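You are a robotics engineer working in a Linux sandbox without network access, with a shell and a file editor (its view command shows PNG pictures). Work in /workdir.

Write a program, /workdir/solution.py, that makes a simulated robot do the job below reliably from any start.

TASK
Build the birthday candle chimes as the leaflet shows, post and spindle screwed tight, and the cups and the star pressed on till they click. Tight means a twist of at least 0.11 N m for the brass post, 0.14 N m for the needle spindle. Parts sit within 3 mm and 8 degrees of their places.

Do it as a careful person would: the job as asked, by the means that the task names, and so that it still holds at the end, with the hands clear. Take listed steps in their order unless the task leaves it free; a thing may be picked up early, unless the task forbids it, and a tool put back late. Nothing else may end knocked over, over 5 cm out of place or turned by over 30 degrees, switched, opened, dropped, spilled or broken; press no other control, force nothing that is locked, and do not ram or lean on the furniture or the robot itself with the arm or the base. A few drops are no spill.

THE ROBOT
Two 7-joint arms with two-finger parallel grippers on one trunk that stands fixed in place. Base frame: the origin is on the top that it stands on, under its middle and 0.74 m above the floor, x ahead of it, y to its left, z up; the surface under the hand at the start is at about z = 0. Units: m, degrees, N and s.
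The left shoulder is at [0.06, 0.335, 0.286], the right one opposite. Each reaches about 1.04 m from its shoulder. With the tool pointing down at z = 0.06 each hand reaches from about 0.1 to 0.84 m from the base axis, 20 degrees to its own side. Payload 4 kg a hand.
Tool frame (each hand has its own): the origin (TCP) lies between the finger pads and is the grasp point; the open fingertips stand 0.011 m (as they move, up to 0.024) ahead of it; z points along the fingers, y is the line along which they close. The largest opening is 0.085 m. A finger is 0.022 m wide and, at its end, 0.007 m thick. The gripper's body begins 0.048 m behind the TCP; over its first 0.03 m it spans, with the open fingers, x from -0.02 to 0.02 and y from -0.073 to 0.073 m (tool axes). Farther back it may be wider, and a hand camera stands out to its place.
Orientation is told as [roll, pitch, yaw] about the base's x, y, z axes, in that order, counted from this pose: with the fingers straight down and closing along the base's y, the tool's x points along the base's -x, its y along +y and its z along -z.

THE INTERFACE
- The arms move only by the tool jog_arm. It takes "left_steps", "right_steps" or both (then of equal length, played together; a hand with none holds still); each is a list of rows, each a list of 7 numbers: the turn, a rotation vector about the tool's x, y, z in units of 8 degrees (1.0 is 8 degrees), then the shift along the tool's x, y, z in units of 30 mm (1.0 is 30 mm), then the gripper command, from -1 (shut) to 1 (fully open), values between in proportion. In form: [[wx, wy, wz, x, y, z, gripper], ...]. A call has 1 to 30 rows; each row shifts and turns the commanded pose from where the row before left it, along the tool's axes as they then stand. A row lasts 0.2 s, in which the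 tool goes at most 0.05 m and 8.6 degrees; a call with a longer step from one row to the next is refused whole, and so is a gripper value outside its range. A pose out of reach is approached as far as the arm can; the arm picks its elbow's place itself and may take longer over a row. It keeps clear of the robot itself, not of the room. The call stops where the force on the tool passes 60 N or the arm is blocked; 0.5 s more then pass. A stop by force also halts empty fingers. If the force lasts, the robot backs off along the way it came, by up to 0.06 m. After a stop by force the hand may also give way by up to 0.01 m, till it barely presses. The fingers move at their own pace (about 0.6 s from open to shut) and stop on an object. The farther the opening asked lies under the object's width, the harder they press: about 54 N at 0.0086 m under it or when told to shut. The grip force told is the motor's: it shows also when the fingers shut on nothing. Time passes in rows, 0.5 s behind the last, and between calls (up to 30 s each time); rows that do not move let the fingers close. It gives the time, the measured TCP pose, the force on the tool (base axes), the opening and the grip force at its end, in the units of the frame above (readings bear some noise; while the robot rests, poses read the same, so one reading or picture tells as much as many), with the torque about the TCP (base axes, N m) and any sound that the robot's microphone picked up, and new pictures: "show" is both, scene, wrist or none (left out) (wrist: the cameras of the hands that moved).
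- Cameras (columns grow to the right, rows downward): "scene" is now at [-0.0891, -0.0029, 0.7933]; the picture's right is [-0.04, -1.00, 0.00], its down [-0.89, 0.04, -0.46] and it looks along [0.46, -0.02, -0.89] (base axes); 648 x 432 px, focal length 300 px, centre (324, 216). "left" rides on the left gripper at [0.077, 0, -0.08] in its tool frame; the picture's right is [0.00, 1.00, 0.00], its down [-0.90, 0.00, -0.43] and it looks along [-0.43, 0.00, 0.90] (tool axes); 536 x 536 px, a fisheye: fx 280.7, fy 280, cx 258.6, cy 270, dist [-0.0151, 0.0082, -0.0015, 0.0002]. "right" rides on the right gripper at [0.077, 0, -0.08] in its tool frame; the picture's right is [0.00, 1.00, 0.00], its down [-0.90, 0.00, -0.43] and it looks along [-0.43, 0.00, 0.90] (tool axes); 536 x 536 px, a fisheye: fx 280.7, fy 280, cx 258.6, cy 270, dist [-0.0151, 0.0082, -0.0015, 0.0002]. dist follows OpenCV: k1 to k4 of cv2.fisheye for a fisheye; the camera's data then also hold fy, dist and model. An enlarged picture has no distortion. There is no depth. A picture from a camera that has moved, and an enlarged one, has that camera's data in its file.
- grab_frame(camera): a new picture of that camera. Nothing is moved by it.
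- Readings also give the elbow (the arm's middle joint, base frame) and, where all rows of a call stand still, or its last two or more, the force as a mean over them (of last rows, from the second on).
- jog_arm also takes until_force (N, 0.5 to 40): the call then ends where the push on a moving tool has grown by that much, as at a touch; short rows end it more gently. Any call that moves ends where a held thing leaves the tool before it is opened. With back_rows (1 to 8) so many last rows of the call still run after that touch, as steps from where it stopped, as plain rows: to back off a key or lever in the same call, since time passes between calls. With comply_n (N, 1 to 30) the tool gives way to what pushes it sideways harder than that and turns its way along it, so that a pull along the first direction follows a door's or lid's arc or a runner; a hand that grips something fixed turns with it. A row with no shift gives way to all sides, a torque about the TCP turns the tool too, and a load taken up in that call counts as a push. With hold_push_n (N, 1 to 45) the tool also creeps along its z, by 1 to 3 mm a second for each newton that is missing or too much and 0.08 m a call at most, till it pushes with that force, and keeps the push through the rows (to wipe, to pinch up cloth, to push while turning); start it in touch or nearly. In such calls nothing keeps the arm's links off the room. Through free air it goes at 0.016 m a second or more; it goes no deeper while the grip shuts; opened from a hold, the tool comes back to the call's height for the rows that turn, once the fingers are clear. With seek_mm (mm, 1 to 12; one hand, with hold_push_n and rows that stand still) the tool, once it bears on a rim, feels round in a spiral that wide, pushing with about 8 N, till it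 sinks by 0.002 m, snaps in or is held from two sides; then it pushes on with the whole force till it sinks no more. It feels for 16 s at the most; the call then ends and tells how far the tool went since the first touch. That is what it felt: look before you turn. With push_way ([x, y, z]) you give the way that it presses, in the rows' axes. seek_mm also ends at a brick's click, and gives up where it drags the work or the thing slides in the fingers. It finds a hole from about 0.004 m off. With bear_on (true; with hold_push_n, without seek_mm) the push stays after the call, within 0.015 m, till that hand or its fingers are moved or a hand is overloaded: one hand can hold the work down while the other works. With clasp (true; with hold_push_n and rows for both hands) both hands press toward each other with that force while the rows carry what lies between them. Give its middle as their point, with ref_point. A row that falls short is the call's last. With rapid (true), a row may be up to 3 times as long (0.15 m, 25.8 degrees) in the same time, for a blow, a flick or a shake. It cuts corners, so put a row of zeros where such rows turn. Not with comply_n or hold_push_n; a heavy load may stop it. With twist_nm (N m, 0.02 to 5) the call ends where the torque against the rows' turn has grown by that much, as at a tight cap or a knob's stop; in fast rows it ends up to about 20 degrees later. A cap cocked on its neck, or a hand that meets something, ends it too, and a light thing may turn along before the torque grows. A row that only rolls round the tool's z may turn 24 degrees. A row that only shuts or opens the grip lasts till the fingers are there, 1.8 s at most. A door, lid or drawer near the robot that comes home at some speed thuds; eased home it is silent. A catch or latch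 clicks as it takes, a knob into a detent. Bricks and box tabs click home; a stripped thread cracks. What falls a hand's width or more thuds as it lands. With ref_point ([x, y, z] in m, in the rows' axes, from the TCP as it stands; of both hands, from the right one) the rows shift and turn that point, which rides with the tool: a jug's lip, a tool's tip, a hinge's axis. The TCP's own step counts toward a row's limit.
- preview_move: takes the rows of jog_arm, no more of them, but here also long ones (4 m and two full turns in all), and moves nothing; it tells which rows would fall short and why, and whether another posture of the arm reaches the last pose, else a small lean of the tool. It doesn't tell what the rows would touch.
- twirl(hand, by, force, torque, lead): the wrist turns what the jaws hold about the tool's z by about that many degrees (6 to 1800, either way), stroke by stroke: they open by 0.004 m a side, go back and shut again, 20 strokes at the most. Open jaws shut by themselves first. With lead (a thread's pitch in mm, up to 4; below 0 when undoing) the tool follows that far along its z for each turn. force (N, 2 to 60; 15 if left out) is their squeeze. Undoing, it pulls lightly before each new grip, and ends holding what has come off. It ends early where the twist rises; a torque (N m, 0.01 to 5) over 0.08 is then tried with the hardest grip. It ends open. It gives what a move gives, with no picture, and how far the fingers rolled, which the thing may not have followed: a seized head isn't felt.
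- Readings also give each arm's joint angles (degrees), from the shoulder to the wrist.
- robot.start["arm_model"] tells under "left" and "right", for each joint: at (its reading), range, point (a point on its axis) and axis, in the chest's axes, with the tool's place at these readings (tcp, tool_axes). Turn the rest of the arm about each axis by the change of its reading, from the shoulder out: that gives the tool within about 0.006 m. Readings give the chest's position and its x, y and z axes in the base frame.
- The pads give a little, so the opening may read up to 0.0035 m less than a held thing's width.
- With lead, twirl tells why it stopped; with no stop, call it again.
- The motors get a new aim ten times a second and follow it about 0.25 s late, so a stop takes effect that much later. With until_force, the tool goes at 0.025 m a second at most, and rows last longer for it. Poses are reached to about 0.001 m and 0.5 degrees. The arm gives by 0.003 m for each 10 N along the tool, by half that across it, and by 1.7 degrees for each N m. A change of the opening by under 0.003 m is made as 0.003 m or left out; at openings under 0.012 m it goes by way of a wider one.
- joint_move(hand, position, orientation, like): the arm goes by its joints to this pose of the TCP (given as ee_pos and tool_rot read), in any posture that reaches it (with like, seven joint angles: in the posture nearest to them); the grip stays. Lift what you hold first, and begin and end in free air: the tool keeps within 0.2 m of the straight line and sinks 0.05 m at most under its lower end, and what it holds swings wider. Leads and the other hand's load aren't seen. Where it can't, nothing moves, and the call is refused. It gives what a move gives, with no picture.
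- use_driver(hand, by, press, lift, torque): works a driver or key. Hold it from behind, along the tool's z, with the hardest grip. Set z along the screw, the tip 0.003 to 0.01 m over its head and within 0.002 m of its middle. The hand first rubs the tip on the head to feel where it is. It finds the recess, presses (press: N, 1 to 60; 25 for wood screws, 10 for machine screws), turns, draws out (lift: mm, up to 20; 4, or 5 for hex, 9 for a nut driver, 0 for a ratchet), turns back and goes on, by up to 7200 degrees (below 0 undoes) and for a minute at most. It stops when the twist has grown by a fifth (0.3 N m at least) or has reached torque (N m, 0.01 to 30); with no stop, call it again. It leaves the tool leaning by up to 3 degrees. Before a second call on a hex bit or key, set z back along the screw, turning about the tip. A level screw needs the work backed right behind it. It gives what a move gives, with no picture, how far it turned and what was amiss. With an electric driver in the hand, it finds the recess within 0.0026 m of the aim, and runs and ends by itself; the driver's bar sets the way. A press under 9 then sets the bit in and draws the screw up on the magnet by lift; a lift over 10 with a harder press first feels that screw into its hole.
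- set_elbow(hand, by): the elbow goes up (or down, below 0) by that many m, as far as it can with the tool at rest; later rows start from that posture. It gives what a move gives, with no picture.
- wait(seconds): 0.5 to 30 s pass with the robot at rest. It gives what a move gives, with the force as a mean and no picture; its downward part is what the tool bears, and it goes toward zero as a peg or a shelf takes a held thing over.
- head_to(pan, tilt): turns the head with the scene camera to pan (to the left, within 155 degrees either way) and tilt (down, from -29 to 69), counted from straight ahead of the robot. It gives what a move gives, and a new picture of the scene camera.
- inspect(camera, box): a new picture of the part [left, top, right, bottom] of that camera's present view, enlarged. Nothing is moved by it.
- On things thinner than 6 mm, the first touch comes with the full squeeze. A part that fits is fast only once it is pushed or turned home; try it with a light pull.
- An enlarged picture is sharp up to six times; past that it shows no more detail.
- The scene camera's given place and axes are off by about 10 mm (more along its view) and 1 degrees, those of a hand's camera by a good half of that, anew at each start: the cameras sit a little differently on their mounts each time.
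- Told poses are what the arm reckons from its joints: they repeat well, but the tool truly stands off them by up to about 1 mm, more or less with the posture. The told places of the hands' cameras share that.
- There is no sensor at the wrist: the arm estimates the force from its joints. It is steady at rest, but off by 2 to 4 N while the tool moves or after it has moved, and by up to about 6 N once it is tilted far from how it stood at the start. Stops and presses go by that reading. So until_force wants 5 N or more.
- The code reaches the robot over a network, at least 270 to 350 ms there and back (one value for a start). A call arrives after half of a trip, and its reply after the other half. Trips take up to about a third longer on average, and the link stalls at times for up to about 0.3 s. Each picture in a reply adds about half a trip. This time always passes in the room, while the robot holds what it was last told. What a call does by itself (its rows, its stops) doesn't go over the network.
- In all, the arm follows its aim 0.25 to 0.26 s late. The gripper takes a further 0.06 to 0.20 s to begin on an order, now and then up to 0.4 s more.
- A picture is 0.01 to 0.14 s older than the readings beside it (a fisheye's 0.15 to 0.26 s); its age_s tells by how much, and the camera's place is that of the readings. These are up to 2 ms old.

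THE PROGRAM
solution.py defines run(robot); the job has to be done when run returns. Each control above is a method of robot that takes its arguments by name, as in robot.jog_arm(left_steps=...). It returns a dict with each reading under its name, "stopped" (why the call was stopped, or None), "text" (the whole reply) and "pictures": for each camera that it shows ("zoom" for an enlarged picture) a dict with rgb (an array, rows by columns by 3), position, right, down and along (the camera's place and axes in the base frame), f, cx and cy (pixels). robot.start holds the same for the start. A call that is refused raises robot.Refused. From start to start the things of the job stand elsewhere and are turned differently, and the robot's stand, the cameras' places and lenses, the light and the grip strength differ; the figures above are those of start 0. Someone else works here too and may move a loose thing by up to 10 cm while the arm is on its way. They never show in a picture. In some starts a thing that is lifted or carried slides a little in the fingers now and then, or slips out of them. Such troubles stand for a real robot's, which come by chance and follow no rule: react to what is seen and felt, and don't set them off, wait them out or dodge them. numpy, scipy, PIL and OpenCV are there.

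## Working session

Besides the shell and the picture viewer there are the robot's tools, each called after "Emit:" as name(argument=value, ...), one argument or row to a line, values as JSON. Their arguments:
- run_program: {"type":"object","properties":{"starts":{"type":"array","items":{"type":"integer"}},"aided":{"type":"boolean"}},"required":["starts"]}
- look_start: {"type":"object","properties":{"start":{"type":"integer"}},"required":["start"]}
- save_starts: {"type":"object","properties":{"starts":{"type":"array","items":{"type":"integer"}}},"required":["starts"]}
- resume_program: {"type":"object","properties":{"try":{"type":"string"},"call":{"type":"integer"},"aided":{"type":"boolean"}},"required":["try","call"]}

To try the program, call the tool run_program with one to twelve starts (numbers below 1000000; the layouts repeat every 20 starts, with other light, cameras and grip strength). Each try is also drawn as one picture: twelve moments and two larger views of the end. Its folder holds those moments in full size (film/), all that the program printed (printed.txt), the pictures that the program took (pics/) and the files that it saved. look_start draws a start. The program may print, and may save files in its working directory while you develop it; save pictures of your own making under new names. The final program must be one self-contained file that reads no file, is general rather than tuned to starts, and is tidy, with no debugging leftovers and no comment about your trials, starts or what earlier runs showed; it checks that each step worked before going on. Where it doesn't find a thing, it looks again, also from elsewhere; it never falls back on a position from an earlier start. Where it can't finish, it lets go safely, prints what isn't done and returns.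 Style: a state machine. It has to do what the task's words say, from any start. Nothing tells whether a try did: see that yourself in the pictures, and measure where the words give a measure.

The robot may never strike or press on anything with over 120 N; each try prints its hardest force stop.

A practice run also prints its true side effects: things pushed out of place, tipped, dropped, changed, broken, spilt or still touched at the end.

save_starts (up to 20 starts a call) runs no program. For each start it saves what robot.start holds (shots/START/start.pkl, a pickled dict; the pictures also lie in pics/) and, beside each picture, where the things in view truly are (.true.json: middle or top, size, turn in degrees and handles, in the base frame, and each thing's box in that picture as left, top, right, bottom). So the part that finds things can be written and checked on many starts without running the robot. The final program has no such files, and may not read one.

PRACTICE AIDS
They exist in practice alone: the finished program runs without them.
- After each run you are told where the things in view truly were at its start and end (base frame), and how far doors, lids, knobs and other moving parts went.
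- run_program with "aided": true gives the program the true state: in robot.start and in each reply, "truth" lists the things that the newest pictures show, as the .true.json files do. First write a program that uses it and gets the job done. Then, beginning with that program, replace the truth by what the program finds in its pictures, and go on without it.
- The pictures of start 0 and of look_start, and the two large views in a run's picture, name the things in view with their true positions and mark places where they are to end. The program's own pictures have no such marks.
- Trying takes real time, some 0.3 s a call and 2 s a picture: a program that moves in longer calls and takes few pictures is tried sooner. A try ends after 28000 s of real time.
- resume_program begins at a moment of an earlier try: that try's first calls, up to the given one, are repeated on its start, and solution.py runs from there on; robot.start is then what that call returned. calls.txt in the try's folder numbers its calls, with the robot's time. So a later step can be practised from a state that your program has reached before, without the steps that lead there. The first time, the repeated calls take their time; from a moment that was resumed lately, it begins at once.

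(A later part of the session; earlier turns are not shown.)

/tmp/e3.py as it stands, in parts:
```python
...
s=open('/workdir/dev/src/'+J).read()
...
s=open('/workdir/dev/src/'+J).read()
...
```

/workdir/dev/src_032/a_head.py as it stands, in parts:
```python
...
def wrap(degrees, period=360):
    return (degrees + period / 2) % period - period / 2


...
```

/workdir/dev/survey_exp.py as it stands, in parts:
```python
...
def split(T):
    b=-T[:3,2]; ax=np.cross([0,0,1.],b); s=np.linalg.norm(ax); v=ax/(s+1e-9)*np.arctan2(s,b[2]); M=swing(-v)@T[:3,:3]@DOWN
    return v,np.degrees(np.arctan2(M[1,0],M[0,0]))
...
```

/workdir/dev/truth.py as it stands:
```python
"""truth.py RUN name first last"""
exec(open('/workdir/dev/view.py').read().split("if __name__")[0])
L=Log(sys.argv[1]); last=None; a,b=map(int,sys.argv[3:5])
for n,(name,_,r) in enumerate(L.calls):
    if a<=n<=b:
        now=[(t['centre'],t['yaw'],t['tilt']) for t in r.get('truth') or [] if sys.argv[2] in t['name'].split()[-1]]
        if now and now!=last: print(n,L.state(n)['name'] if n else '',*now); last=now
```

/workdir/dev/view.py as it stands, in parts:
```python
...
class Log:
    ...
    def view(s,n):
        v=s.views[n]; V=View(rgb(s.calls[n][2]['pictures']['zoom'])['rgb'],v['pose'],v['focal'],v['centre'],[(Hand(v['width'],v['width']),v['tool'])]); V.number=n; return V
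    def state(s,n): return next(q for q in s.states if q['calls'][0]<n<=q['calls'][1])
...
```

```bash
cd /workdir; python3 dev/truth.py 032_start210 bell 625 1085 | cut -c1-110 | awk '$2!="review" && $2!="find"' | awk 'NR%1==0' | head -150 | awk '{ $1=$1 };1' | grep -v "approach\|choose\|plan" | head -110
```

```text
633 pick ([0.37, -0.207, 0.04], -172.0, 0) ([0.428, -0.374, 0.01], 180.0, 0)
635 carry ([0.431, -0.24, 0.011], 90.0, 168) ([0.428, -0.374, 0.01], 180.0, 0)
654 pick ([0.432, -0.238, 0.01], 138.0, 180) ([0.428, -0.374, 0.01], 180.0, 0)
655 pick ([0.432, -0.238, 0.04], 138.0, 180) ([0.428, -0.374, 0.01], 180.0, 0)
657 set_down ([0.401, -0.086, 0.159], 47.0, 79) ([0.428, -0.374, 0.01], 180.0, 0)
658 set_down ([0.391, -0.063, 0.039], 52.0, 76) ([0.428, -0.374, 0.01], 180.0, 0)
659 set_down ([0.391, -0.063, 0.02], 52.0, 76) ([0.428, -0.374, 0.01], 180.0, 0)
660 set_down ([0.399, -0.094, 0.011], -82.0, 169) ([0.428, -0.374, 0.01], 180.0, 0)
661 set_down ([0.4, -0.092, 0.01], -83.0, 180) ([0.428, -0.374, 0.01], 180.0, 0)
677 pick ([0.401, -0.092, 0.01], -83.0, 180) ([0.428, -0.374, 0.01], 180.0, 0)
678 pick ([0.401, -0.092, 0.04], -83.0, 180) ([0.428, -0.374, 0.01], 180.0, 0)
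679 set_down ([0.401, -0.092, 0.039], -83.0, 180) ([0.428, -0.374, 0.01], 180.0, 0)
680 set_down ([0.401, 0.204, 0.159], -50.0, 76) ([0.428, -0.374, 0.01], 180.0, 0)
681 set_down ([0.39, 0.237, 0.039], -88.0, 72) ([0.428, -0.374, 0.01], 180.0, 0)
682 set_down ([0.389, 0.238, 0.02], -87.0, 73) ([0.428, -0.374, 0.01], 180.0, 0)
683 set_down ([0.382, 0.271, 0.011], 136.0, 170) ([0.428, -0.374, 0.01], 180.0, 0)
684 set_down ([0.382, 0.27, 0.01], 136.0, 180) ([0.428, -0.374, 0.01], 180.0, 0)
726 pick ([0.382, 0.269, 0.01], 138.0, 180) ([0.428, -0.374, 0.01], 180.0, 0)
727 pick ([0.381, 0.27, 0.04], 138.0, 180) ([0.428, -0.374, 0.01], 180.0, 0)
729 set_down ([0.45, -0.453, 0.042], -145.0, 74) ([0.428, -0.374, 0.01], 180.0, 0)
730 set_down ([0.452, -0.454, 0.02], -144.0, 74) ([0.428, -0.374, 0.01], 180.0, 0)
731 set_down ([0.46, -0.485, 0.01], 153.0, 178) ([0.428, -0.374, 0.01], 180.0, 0)
751 pick ([0.46, -0.485, 0.01], 153.0, 180) ([0.428, -0.374, 0.01], 180.0, 0)
752 pick ([0.461, -0.485, 0.04], 153.0, 180) ([0.428, -0.374, 0.01], 180.0, 0)
754 set_down ([0.453, 0.177, 0.078], 84.0, 97) ([0.428, -0.374, 0.01], 180.0, 0)
755 set_down ([0.453, 0.178, 0.038], 84.0, 97) ([0.428, -0.374, 0.01], 180.0, 0)
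756 set_down ([0.45, 0.177, 0.018], 84.0, 96) ([0.428, -0.374, 0.01], 180.0, 0)
757 set_down ([0.476, 0.174, 0.01], 47.0, 179) ([0.428, -0.374, 0.01], 180.0, 0)
758 set_down ([0.476, 0.174, 0.01], 46.0, 180) ([0.428, -0.374, 0.01], 180.0, 0)
781 pick ([0.476, 0.173, 0.01], 46.0, 180) ([0.428, -0.374, 0.01], 180.0, 0)
782 pick ([0.475, 0.173, 0.041], 46.0, 180) ([0.428, -0.374, 0.01], 180.0, 0)
783 set_down ([0.475, 0.173, 0.04], 46.0, 180) ([0.428, -0.374, 0.01], 180.0, 0)
784 set_down ([0.331, -0.364, 0.05], 174.0, 75) ([0.428, -0.374, 0.01], 180.0, 0)
785 set_down ([0.331, -0.363, 0.032], 174.0, 75) ([0.428, -0.374, 0.01], 180.0, 0)
786 set_down ([0.312, -0.399, 0.022], 96.0, 180) ([0.428, -0.374, 0.01], 180.0, 0)
809 pick ([0.312, -0.399, 0.052], 97.0, 180) ([0.428, -0.374, 0.01], 180.0, 0)
810 carry ([0.313, -0.399, 0.052], 97.0, 180) ([0.428, -0.374, 0.01], 180.0, 0)
811 carry ([0.241, -0.055, 0.212], 136.0, 168) ([0.428, -0.374, 0.01], 180.0, 0)
812 carry ([0.241, -0.055, 0.212], 135.0, 168) ([0.428, -0.374, 0.01], 180.0, 0)
813 insert ([0.241, -0.055, 0.151], 136.0, 168) ([0.428, -0.374, 0.01], 180.0, 0)
815 insert ([0.242, -0.055, 0.151], 136.0, 168) ([0.428, -0.374, 0.01], 180.0, 0)
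816 insert ([0.243, -0.056, 0.14], 137.0, 174) ([0.428, -0.374, 0.01], 180.0, 0)
817 insert ([0.243, -0.056, 0.141], 137.0, 174) ([0.428, -0.374, 0.01], 180.0, 0)
818 insert ([0.243, -0.056, 0.138], 137.0, 174) ([0.428, -0.374, 0.01], 180.0, 0)
819 insert ([0.243, -0.056, 0.124], 138.0, 180) ([0.428, -0.374, 0.01], 180.0, 0)
820 insert ([0.242, -0.055, 0.153], 138.0, 180) ([0.428, -0.374, 0.01], 180.0, 0)
821 insert ([0.242, -0.056, 0.154], 138.0, 180) ([0.428, -0.374, 0.01], 180.0, 0)
823 insert ([0.243, -0.056, 0.142], 138.0, 177) ([0.428, -0.374, 0.01], 180.0, 0)
824 insert ([0.243, -0.056, 0.124], 138.0, 177) ([0.428, -0.374, 0.01], 180.0, 0)
825 insert ([0.243, -0.056, 0.124], 138.0, 180) ([0.428, -0.374, 0.01], 180.0, 0)
859 pick ([0.243, -0.056, 0.124], 138.0, 180) ([0.428, -0.374, 0.01], -180.0, 0)
860 pick ([0.243, -0.056, 0.124], 138.0, 180) ([0.428, -0.374, 0.04], -180.0, 0)
862 carry ([0.243, -0.056, 0.124], 138.0, 180) ([0.243, -0.055, 0.227], -111.0, 2)
863 carry ([0.243, -0.056, 0.124], 138.0, 180) ([0.244, -0.055, 0.227], -111.0, 2)
864 insert ([0.243, -0.056, 0.124], 138.0, 180) ([0.243, -0.055, 0.165], -111.0, 2)
867 insert ([0.243, -0.056, 0.124], 138.0, 180) ([0.244, -0.055, 0.153], -110.0, 1)
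868 insert ([0.243, -0.056, 0.124], 138.0, 180) ([0.244, -0.055, 0.153], -111.0, 2)
869 insert ([0.243, -0.055, 0.124], 138.0, 179) ([0.243, -0.055, 0.144], -111.0, 1)
870 insert ([0.241, -0.056, 0.124], 139.0, 180) ([0.241, -0.056, 0.144], -109.0, 0)
871 insert ([0.241, -0.056, 0.124], 139.0, 180) ([0.241, -0.056, 0.169], -109.0, 0)
873 insert ([0.241, -0.056, 0.124], 139.0, 180) ([0.241, -0.057, 0.169], -109.0, 0)
874 insert ([0.241, -0.056, 0.124], 139.0, 180) ([0.243, -0.056, 0.152], -109.0, 1)
875 insert ([0.241, -0.056, 0.124], 139.0, 180) ([0.242, -0.058, 0.152], -109.0, 1)
876 insert ([0.241, -0.056, 0.124], 139.0, 180) ([0.242, -0.057, 0.149], -109.0, 1)
877 insert ([0.237, -0.055, 0.124], 139.0, 180) ([0.238, -0.055, 0.145], -109.0, 1)
878 insert ([0.237, -0.055, 0.124], 139.0, 180) ([0.237, -0.055, 0.164], -109.0, 1)
881 insert ([0.237, -0.055, 0.124], 139.0, 180) ([0.244, -0.055, 0.152], -109.0, 1)
883 insert ([0.237, -0.055, 0.124], 139.0, 180) ([0.244, -0.055, 0.15], -109.0, 2)
884 insert ([0.238, -0.055, 0.124], 139.0, 178) ([0.239, -0.055, 0.145], -109.0, 3)
885 insert ([0.237, -0.055, 0.144], 139.0, 178) ([0.238, -0.055, 0.165], -109.0, 3)
888 insert ([0.238, -0.056, 0.133], 139.0, 177) ([0.238, -0.057, 0.154], -109.0, 3)
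889 insert ([0.238, -0.056, 0.132], 139.0, 177) ([0.237, -0.058, 0.153], -109.0, 2)
890 insert ([0.238, -0.056, 0.124], 136.0, 180) ([0.236, -0.058, 0.15], -109.0, 2)
891 insert ([0.237, -0.055, 0.124], 136.0, 180) ([0.238, -0.056, 0.145], -109.0, 2)
893 recover ([0.237, -0.055, 0.155], 136.0, 179) ([0.237, -0.056, 0.175], -109.0, 2)
894 set_down ([0.237, -0.055, 0.154], 136.0, 180) ([0.237, -0.056, 0.175], -109.0, 2)
895 set_down ([0.39, -0.002, 0.014], 113.0, 178) ([0.39, -0.003, 0.034], -132.0, 3)
896 set_down ([0.39, -0.002, 0.01], 113.0, 178) ([0.391, -0.003, 0.031], -132.0, 3)
897 set_down ([0.39, -0.002, 0.01], 114.0, 180) ([0.39, -0.002, 0.03], -132.0, 0)
915 pick ([0.391, -0.002, 0.01], 114.0, 180) ([0.391, -0.003, 0.03], -131.0, 0)
916 pick ([0.39, -0.001, 0.04], 114.0, 180) ([0.39, -0.002, 0.06], -131.0, 0)
917 carry ([0.39, -0.002, 0.04], 114.0, 180) ([0.39, -0.002, 0.06], -131.0, 0)
918 carry ([0.238, -0.054, 0.206], 130.0, 177) ([0.238, -0.055, 0.226], -115.0, 3)
920 insert ([0.239, -0.052, 0.15], 131.0, 173) ([0.239, -0.05, 0.17], -114.0, 7)
921 insert ([0.237, -0.056, 0.14], 132.0, 178) ([0.238, -0.057, 0.16], -110.0, 2)
923 recover ([0.237, -0.056, 0.171], 132.0, 178) ([0.237, -0.057, 0.191], -110.0, 2)
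925 set_down ([0.39, -0.003, 0.014], 116.0, 179) ([0.39, -0.003, 0.034], -126.0, 1)
926 set_down ([0.39, -0.003, 0.01], 116.0, 179) ([0.39, -0.003, 0.03], -126.0, 1)
927 set_down ([0.39, -0.003, 0.01], 116.0, 180) ([0.39, -0.003, 0.03], -126.0, 0)
945 pick ([0.39, -0.003, 0.01], 116.0, 180) ([0.39, -0.003, 0.03], -126.0, 1)
946 pick ([0.39, -0.003, 0.041], 116.0, 180) ([0.39, -0.003, 0.061], -126.0, 0)
947 carry ([0.39, -0.003, 0.04], 116.0, 180) ([0.39, -0.003, 0.06], -126.0, 0)
948 carry ([0.238, -0.055, 0.206], 114.0, 176) ([0.238, -0.056, 0.226], -121.0, 4)
950 insert ([0.238, -0.056, 0.144], 114.0, 177) ([0.238, -0.057, 0.164], -121.0, 4)
953 insert ([0.238, -0.055, 0.132], 114.0, 178) ([0.238, -0.056, 0.152], -121.0, 3)
954 insert ([0.238, -0.055, 0.132], 114.0, 179) ([0.237, -0.056, 0.152], -120.0, 3)
955 insert ([0.238, -0.055, 0.124], 114.0, 180) ([0.238, -0.055, 0.144], -120.0, 1)
956 insert ([0.239, -0.056, 0.124], 108.0, 180) ([0.239, -0.056, 0.144], -117.0, 0)
957 insert ([0.239, -0.056, 0.147], 108.0, 180) ([0.239, -0.056, 0.167], -117.0, 0)
959 insert ([0.239, -0.056, 0.146], 108.0, 180) ([0.238, -0.056, 0.166], -117.0, 0)
960 insert ([0.238, -0.056, 0.133], 108.0, 178) ([0.238, -0.057, 0.153], -117.0, 2)
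961 insert ([0.239, -0.056, 0.133], 108.0, 177) ([0.239, -0.057, 0.153], -117.0, 3)
962 insert ([0.239, -0.056, 0.128], 108.0, 177) ([0.239, -0.056, 0.148], -117.0, 3)
963 insert ([0.24, -0.055, 0.124], 108.0, 180) ([0.24, -0.055, 0.144], -117.0, 0)
964 insert ([0.239, -0.056, 0.147], 108.0, 180) ([0.239, -0.056, 0.167], -117.0, 0)
965 insert ([0.239, -0.056, 0.146], 108.0, 180) ([0.239, -0.056, 0.166], -117.0, 0)
967 insert ([0.24, -0.055, 0.133], 108.0, 178) ([0.24, -0.056, 0.153], -117.0, 2)
968 insert ([0.239, -0.055, 0.133], 108.0, 180) ([0.24, -0.055, 0.153], -117.0, 1)
969 insert ([0.239, -0.055, 0.127], 108.0, 179) ([0.24, -0.055, 0.147], -117.0, 1)
970 insert ([0.235, -0.057, 0.124], 106.0, 180) ([0.235, -0.056, 0.144], -118.0, 0)
```

```bash
cd /workdir; python3 dev/view.py 032_start210 /tmp/v210.png 806 815 816 865 866 951 952 1018 1019 1074 1075 829
```

```text
(no output)
```

View /tmp/v210.png

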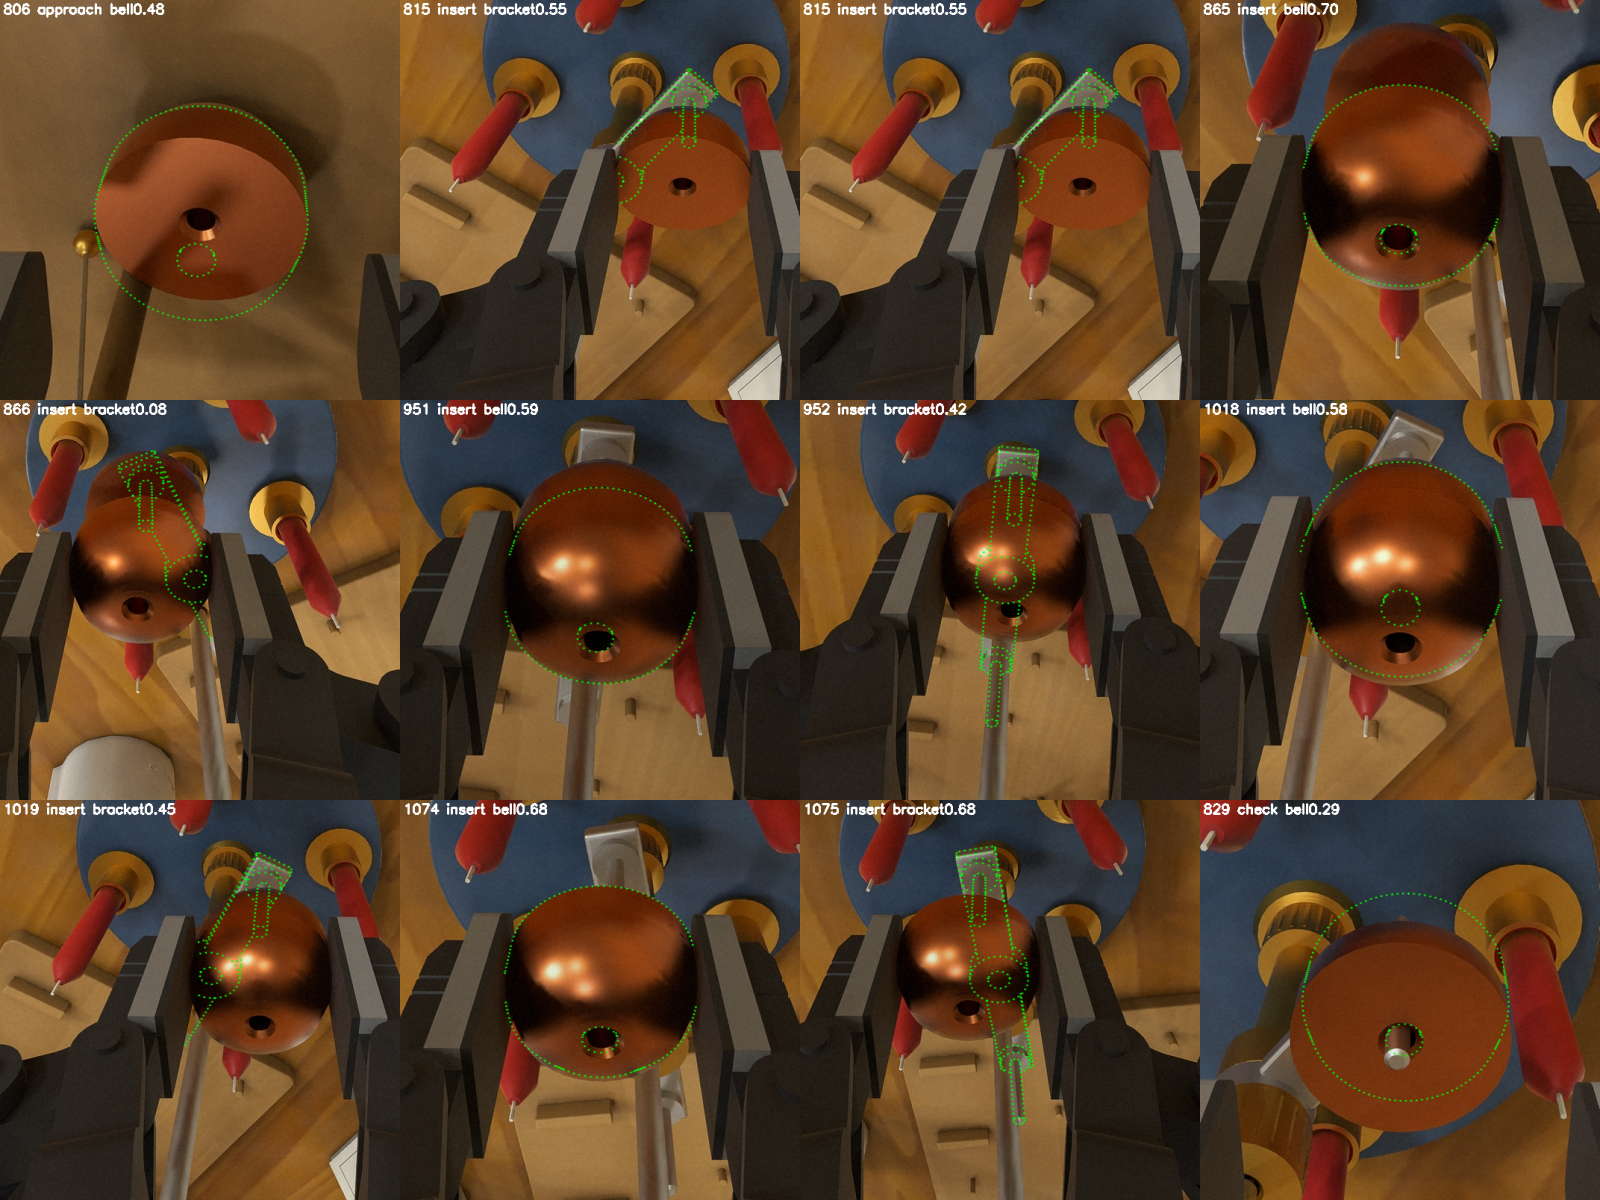

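```bash
cd /workdir; cat > /tmp/yaws.py <<'E'
exec(open('/workdir/dev/view.py').read().split("if __name__")[0])
for d in sorted(sum((glob.glob(f'/workdir/runs/{a}*') for a in sys.argv[1:]),[])):
    run=os.path.basename(d); L=Log(run); now={}; last=None; out=[]
    start=[s for s in L.states if s['name']=='tighten' and s['result']=='State.REVIEW']
    if len(start)<2: continue
    for n,(name,_,r) in enumerate(L.calls):
        for t in r.get('truth') or []:
            for k in 'base','post','bracket','spindle':
                if t['name'].split()[-1]==k: now[k]=t['yaw']
        if n>=start[-1]['calls'][1]:
            rel=(wrap(now['post']-now['base']),wrap(now['bracket']-now['base'],90),wrap(now['spindle']-now['post']))
            if last is None or max(abs(a-b) for a,b in zip(rel,last))>1.5: out.append('%d:%s %d/%d/%d'%(n,L.state(n)['name'][:3],*rel)); last=rel
    print(run,' | '.join(out))
E
OMP_NUM_THREADS=1 python3 /tmp/yaws.py 029 031 032
```

```text
029_start80 562:tig 129/1/99
029_start81 560:tig 29/1/-171
029_start82 591:tig 56/0/41
029_start83 565:tig -173/-1/10
029_start84 527:tig 82/3/133 | 591:ins 85/7/133
029_start85 588:tig 76/0/161
029_start86 650:tig -70/0/47
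029_start87 543:tig 15/0/69
029_start88 586:tig -162/1/3
029_start89 589:tig 114/0/15
029_start90 565:tig 13/1/26
029_start91 609:tig 109/0/3
031_start104 532:tig 77/-1/124
031_start110 636:tig 14/0/58
031_start85 535:tig 106/-1/120
031_start90 573:tig 15/2/40
031_start92 543:tig 17/0/90
031_start94 539:tig -1/0/22
031_start95 542:tig 11/-1/52
031_start97 601:tig 31/-1/-129
031_start98 535:tig 162/0/98
031_start99 570:tig 17/0/-156
032_start200 544:tig 129/-1/89
032_start201 602:tig 29/3/176
032_start203 556:tig -158/1/12
032_start205 552:tig 105/0/130
032_start206 569:tig -74/-1/-137
032_start207 561:tig 14/2/73
032_start210 616:tig 14/0/48 | 870:ins 16/2/48 | 877:ins 21/6/48 | 963:ins 18/4/48 | 970:ins 25/11/48 | 1031:ins 23/9/48 | 1037:ins 25/10/48 | 1038:ins 22/8/48 | 1044:ins 20/6/48
032_start212 562:tig 26/0/82
032_start213 555:tig -62/-1/60
032_start215 579:tig 32/0/46
032_start216 542:tig -149/0/58
032_start218 544:tig 161/1/-81
```

```bash
cd /workdir; ls dev/src; wc -l dev/src/*; cat dev/src/a_head* dev/src/c_parts*
```

```text
a_head.py
b_shapes.py
c_parts.py
d_vision.py
e_fit.py
f_search.py
g_hand.py
h_plan.py
i_job.py
  101 dev/src/a_head.py
  150 dev/src/b_shapes.py
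  170 dev/src/c_parts.py
   70 dev/src/d_vision.py
  110 dev/src/e_fit.py
  202 dev/src/f_search.py
  371 dev/src/g_hand.py
  233 dev/src/h_plan.py
  582 dev/src/i_job.py
 1989 total
"""Builds the birthday candle chimes.

The hand cameras find each part by matching its outline. A planner picks a grasp that is clear of
the surroundings both where the part lies and where it goes. A state machine works through the
leaflet's steps and checks each of them before it goes on.

Poses are 4 x 4 matrices in the base frame, in metres. Shapes are written in millimetres, with z
up from the part's foot.
"""
import contextlib
import copy
import functools
import itertools
import math
import re
from collections import namedtuple
from dataclasses import dataclass, field, replace
from enum import Enum

import cv2
import numpy as np
from numpy.linalg import inv, norm
from scipy.optimize import least_squares
from scipy.spatial.transform import Rotation

MM = 0.001
X, Y, Z = np.eye(3)
HERE = np.eye(4)
DOWN = np.diag([-1.0, 1, -1, 1])
TURNS = np.arange(0, 360, 15)


# Poses

def rot(axes, degrees):
    return Rotation.from_euler(axes, degrees, degrees=True).as_matrix()


def frame(place=(0, 0, 0), turn=HERE[:3, :3]):
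    pose = np.eye(4)
    pose[:3, :3], pose[:3, 3] = turn, place
    return pose


def turned(axes, degrees):
    return frame(turn=rot(axes, degrees))


def apply(pose, points):
    return np.asarray(points) @ pose[:3, :3].T + pose[:3, 3]


def unit(vectors):
    return vectors / (norm(vectors, axis=-1, keepdims=True) + 1e-12)


def raised(pose, height):
    return frame(height * Z) @ pose


def nudge(pose, twist):
    """The pose shifted and turned about its own origin, along the axes it is given in."""
    return frame(pose[:3, 3] + twist[:3], Rotation.from_rotvec(twist[3:]).as_matrix() @ pose[:3, :3])


def between(a, b):
    """The twist that nudges pose a into pose b."""
    return np.r_[b[:3, 3] - a[:3, 3], Rotation.from_matrix(b[:3, :3] @ a[:3, :3].T).as_rotvec()]


def wrap(degrees, period=360):
    return (degrees + period / 2) % period - period / 2


def heading(vector):
    return np.degrees(np.arctan2(vector[1], vector[0]))


def angle(a, b):
    return np.degrees(np.arctan2(norm(np.cross(a, b), axis=-1), (a * b).sum(-1)))


def swing(a, b):
    """The least turn, as a rotation vector, that takes direction a to direction b."""
    return unit(np.cross(a, b)) * np.radians(angle(a, b))


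def tipped(pose, a, b):
    """The pose with the least turn about its origin that takes direction a to direction b."""
    return nudge(pose, np.r_[0, 0, 0, swing(a, b)])


def apart(a, b):
    """How many mm and degrees two poses differ by."""
    twist = between(a, b)
    return norm(twist[:3]) / MM, np.degrees(norm(twist[3:]))


def ring(radius, degrees):
    turn = np.radians(degrees)
    return np.c_[radius * np.cos(turn), radius * np.sin(turn)]


# The parts

ROOM = 9  # how many mm wider than a part the fingers open


@dataclass(frozen=True)
class Grip:
    """Where the pads close on a part. Lengths are in mm."""
    width: float
    squeeze: float = 0  # how much less than the width the fingers are told to open
    low: float = 0  # the stretch of the part's axis that is gripped
    high: float = 0
    turns: tuple = tuple(range(0, 360, 15))  # the turns about the axis at which the fingers may close
    room: float = ROOM

    @property
    def opening(self):
        return self.width + self.room

    @property
    def hand(self):
        return Hand(self.width, self.opening)


@dataclass(eq=False)
class Kind:
    name: str
    shape: Shape
    count: int = 1
    tints: tuple = ()
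    usual: tuple = ((0, 0),)  # roll and pitch of the ways it lies in the kit
    rests: tuple = ((0, 0),)  # roll and pitch of the ways it can lie on a flat top
    holder: float = 0  # the height at which it stands in its holder, in mm
    period: float = 0  # the turn about z after which it looks the same; 0 for a turned part
    grip: Grip = None


BRASS, COPPER, RED, WHITE, BLUE = range(5)
HOLES = [at(*place) for place in ring(60, [45, 135, 225, 315])]
PINS = [at(44, 0), at(-44, 0)]
VANE = [(7, -2.1), (58.3, -17.2), (64.4, 0), (58.3, 17.2), (7, 2.1)]
STRIKER = [(0, 0), (1.3, 0.3), (2.2, 1.3), (2.5, 2.5), (2.2, 3.7), (1.3, 4.7), (0, 5)]

BASE = Kind("base", Shape(
    Lathe([(0, 0), (85, 0), (85, 20.5), (84.6, 21.6), (83.5, 22), (0, 22)]),
    Lathe([(0, 22), (14, 22), (14, 26), (3, 26), (3, 37), (2, 38), (0, 38)]),
    *(Lathe([(0, 21.9), (6, 22), (0, 22.1)], hole) for hole in HOLES)),
    tints=(BLUE,), period=90)
POST = Kind("post", Shape(
    Lathe([(0, 0), (11, 0), (11, 18), (6.5, 18), (6.5, 67), (11, 67), (11, 80), (3, 80), (3, 96), (2, 97), (0, 97)])),
    tints=(BRASS,), rests=((0, 0), (0, 90)), holder=12, grip=Grip(22, 6, 67, 80))
CUP = Kind("cup", Shape(
    Lathe([(0, 0), (3.7, 0), (5, 1.3), (5, 12), (18, 12), (18, 13.5), (10, 13.5), (10, 33), (8.3, 33), (7, 31.7),
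           (7, 14), (0, 14)])),
    count=4, tints=(BRASS,), usual=((0, 0), (0, 41)), rests=((0, 0), (0, 41), (0, 112), (0, 180)),
    grip=Grip(20, 6, 14, 33))
CANDLE = Kind("candle", Shape(
    Lathe([(0, 0), (5.1, 0), (6.5, 2), (6.5, 74), (1.2, 82.7), (0, 83)])),
    count=4, tints=(RED,), rests=((0, 0), (0, 90)), holder=6, grip=Grip(13, 3, 48, 74))
BRACKET = Kind("bracket", Shape(
    Prism(oblong(103.5, 13.5), 0.5, 4.5),
    Lathe([(0, 1), (4.1, 1), (4.1, 0), (11, 0), (11, 8), (4.1, 8), (4.1, 1.1), (0, 1.1)]),
    *(Lathe([(0, 4.5), (6, 4.5), (6, 8), (2, 8), (2, 33.5), (0, 33.5)], pin) for pin in PINS)),
    tints=(WHITE,), rests=((0, 0), (110, 0)), holder=22, period=180, grip=Grip(22, 6, 0, 8, (0, 180)))
SPINDLE = Kind("spindle", Shape(
    Lathe([(0, 0), (11, 0), (11, 18.3), (2.8, 18.3), (2.8, 84), (0.5, 88), (0, 88)])),
    tints=(BRASS, WHITE), usual=((0, 97),), rests=((0, 0), (0, 97)), grip=Grip(22, 7, 0, 18.3))
BELL = Kind("bell", Shape(
    Lathe([(0, 4), (2.7, 4), (2.7, 1), (3.6, 0), (18, 0), (18, 8), (16.6, 12.6), (12, 17), (3, 19.5), (2.7, 18.3),
           (2.7, 5), (0, 5)])),
    count=2, tints=(COPPER,), usual=((0, 0), (0, 24)), rests=((0, 0), (0, 165)), grip=Grip(36, 3.5, 0, 8))
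WHEEL = Kind("wheel", Shape(
    Lathe([(0, 52), (8, 52), (8, 86.5), (2.5, 86.5), (2.5, 94), (0, 94)]),
    *(Prism(VANE, -0.3, 0.3, at(0, 0, 61.5) @ turned("xz", [25, turn])) for turn in range(0, 360, 45)),
    *(Lathe(STRIKER, at(*place)) for place in ring(69, [45, 135, 225, 315]))),
    tints=(BRASS,), rests=((0, 0), (0, 155)), holder=18, period=90, grip=Grip(16, 6, 70, 86))
STAR = Kind("star", Shape(
    Prism(ring(np.tile([20, 9], 5), range(90, 450, 36)) + (0, 27.8), -2.8, 2.8, turned("x", 90)),
    Lathe([(0, 9), (2.6, 9), (2.6, 0), (7, 0), (7, 14), (4, 20), (0, 20)])),
    tints=(BRASS,), usual=((97, 0), (97, 25), (97, -25)), rests=((0, 0), (97, 0), (0, 72), (0, 144)), period=180,
    grip=Grip(23.6, 4.6, 10.5, 12.7, (90, 270)))

# The board's origin is under the bracket, the rack's in the middle of the row of candles.
BOARD = Kind("board", Shape(
    Prism(oblong(270, 225), 0, 12, at(65, 77.5)),
    *(Prism(oblong(8, 40), 12, 22, at(x, 0)) for x in (-37, 37)),
    *(Lathe([(0, 12), (2.5, 12), (2.5, top), (0, top)], at(x, y))
      for x, y, top in [(-45, 155, 22), (20, 75, 20), (100, 0, 26), (165, 0, 26), (120, 115, 92)])),
    period=360)
RACK = Kind("rack", Shape(
    Prism(oblong(240, 150), 0, 22, at(0, -40)),
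    *(Lathe([(0, 21.9), (5.7, 22), (0, 22.1)], at(x, -80)) for x in (-90, -30, 30, 90))),
    period=360)
SLABS = BASE, BOARD, RACK


@dataclass(eq=False)
class Step:
    """A step of the leaflet. Heights are in mm above the part's final place."""
    kind: Kind
    carrier: Kind
    places: list
    entry: float  # where the part first meets its carrier
    loose: float = 0  # where it sits till it is pressed or screwed home
    hold: Grip = None  # how it is held from above for that
    twist: float = 0  # the least twist of a tight thread, in N m


STEPS = [
    Step(POST, BASE, [at(0, 0, 26)], 12, 3, Grip(22, 3, 67, 80), 0.11),
    Step(CUP, BASE, [hole @ at(0, 0, 13) for hole in HOLES], 9, 1, Grip(20, 10, 14.5, 33)),
    Step(CANDLE, CUP, [at(0, 0, 14)], 19),
    Step(BRACKET, POST, [at(0, 0, 80)], 17),
    Step(SPINDLE, POST, [at(0, 0, 88)], 9, 6, Grip(5.8, 5.8, 36, 70, room=15), 0.14),
    Step(BELL, BRACKET, [pin @ at(0, 0, 8) for pin in PINS], 26),
    Step(WHEEL, SPINDLE, [at(0, 0, 14)], 22),
    Step(STAR, WHEEL, [at(0, 0, 86)], 8, 1, Grip(5.6, 5.6, 21.5, 45, (0, 180), room=15)),
]


class Seat(namedtuple("Seat", "step carrier number")):
    @property
    def pose(self):
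        return self.carrier.pose @ self.step.places[self.number]


@dataclass(eq=False)
class Thing:
    kind: Kind
    pose: np.ndarray
    seat: Seat = None
    fast: bool = False
    moves: int = 0  # how often it was laid elsewhere
    failures: list = field(default_factory=list)  # the grasps that went wrong

    @property
    def middle(self):
        return apply(self.pose, self.kind.shape.middle)

    @property
    def points(self):
        return apply(self.pose, self.kind.shape.points)

    @property
    def tilt(self):
        return angle(self.pose[:3, 2], Z)


def joined(things):
    """The things as one shape, in the frame of the first."""
    solids = []
    for thing in things:
        for solid in map(copy.copy, thing.kind.shape.solids):
            solid.pose = inv(things[0].pose) @ thing.pose @ solid.pose
            solid.back = inv(solid.pose)
            solids.append(solid)
    return Shape(*solids)


def ground(things, points):
    """The height of the table, or of the slab that lies on it, under each point."""
    heights = np.zeros(points.shape[:-1])
    for thing in things:
        if thing.kind in SLABS:
            slab = thing.kind.shape.solids[0]
            local = apply(inv(thing.pose @ slab.pose), points) * [1.03, 1.03, 0] + slab.high[2] / 2 * Z
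            heights = np.maximum(heights, slab.inside(local) * slab.high[2])
    return heights
```

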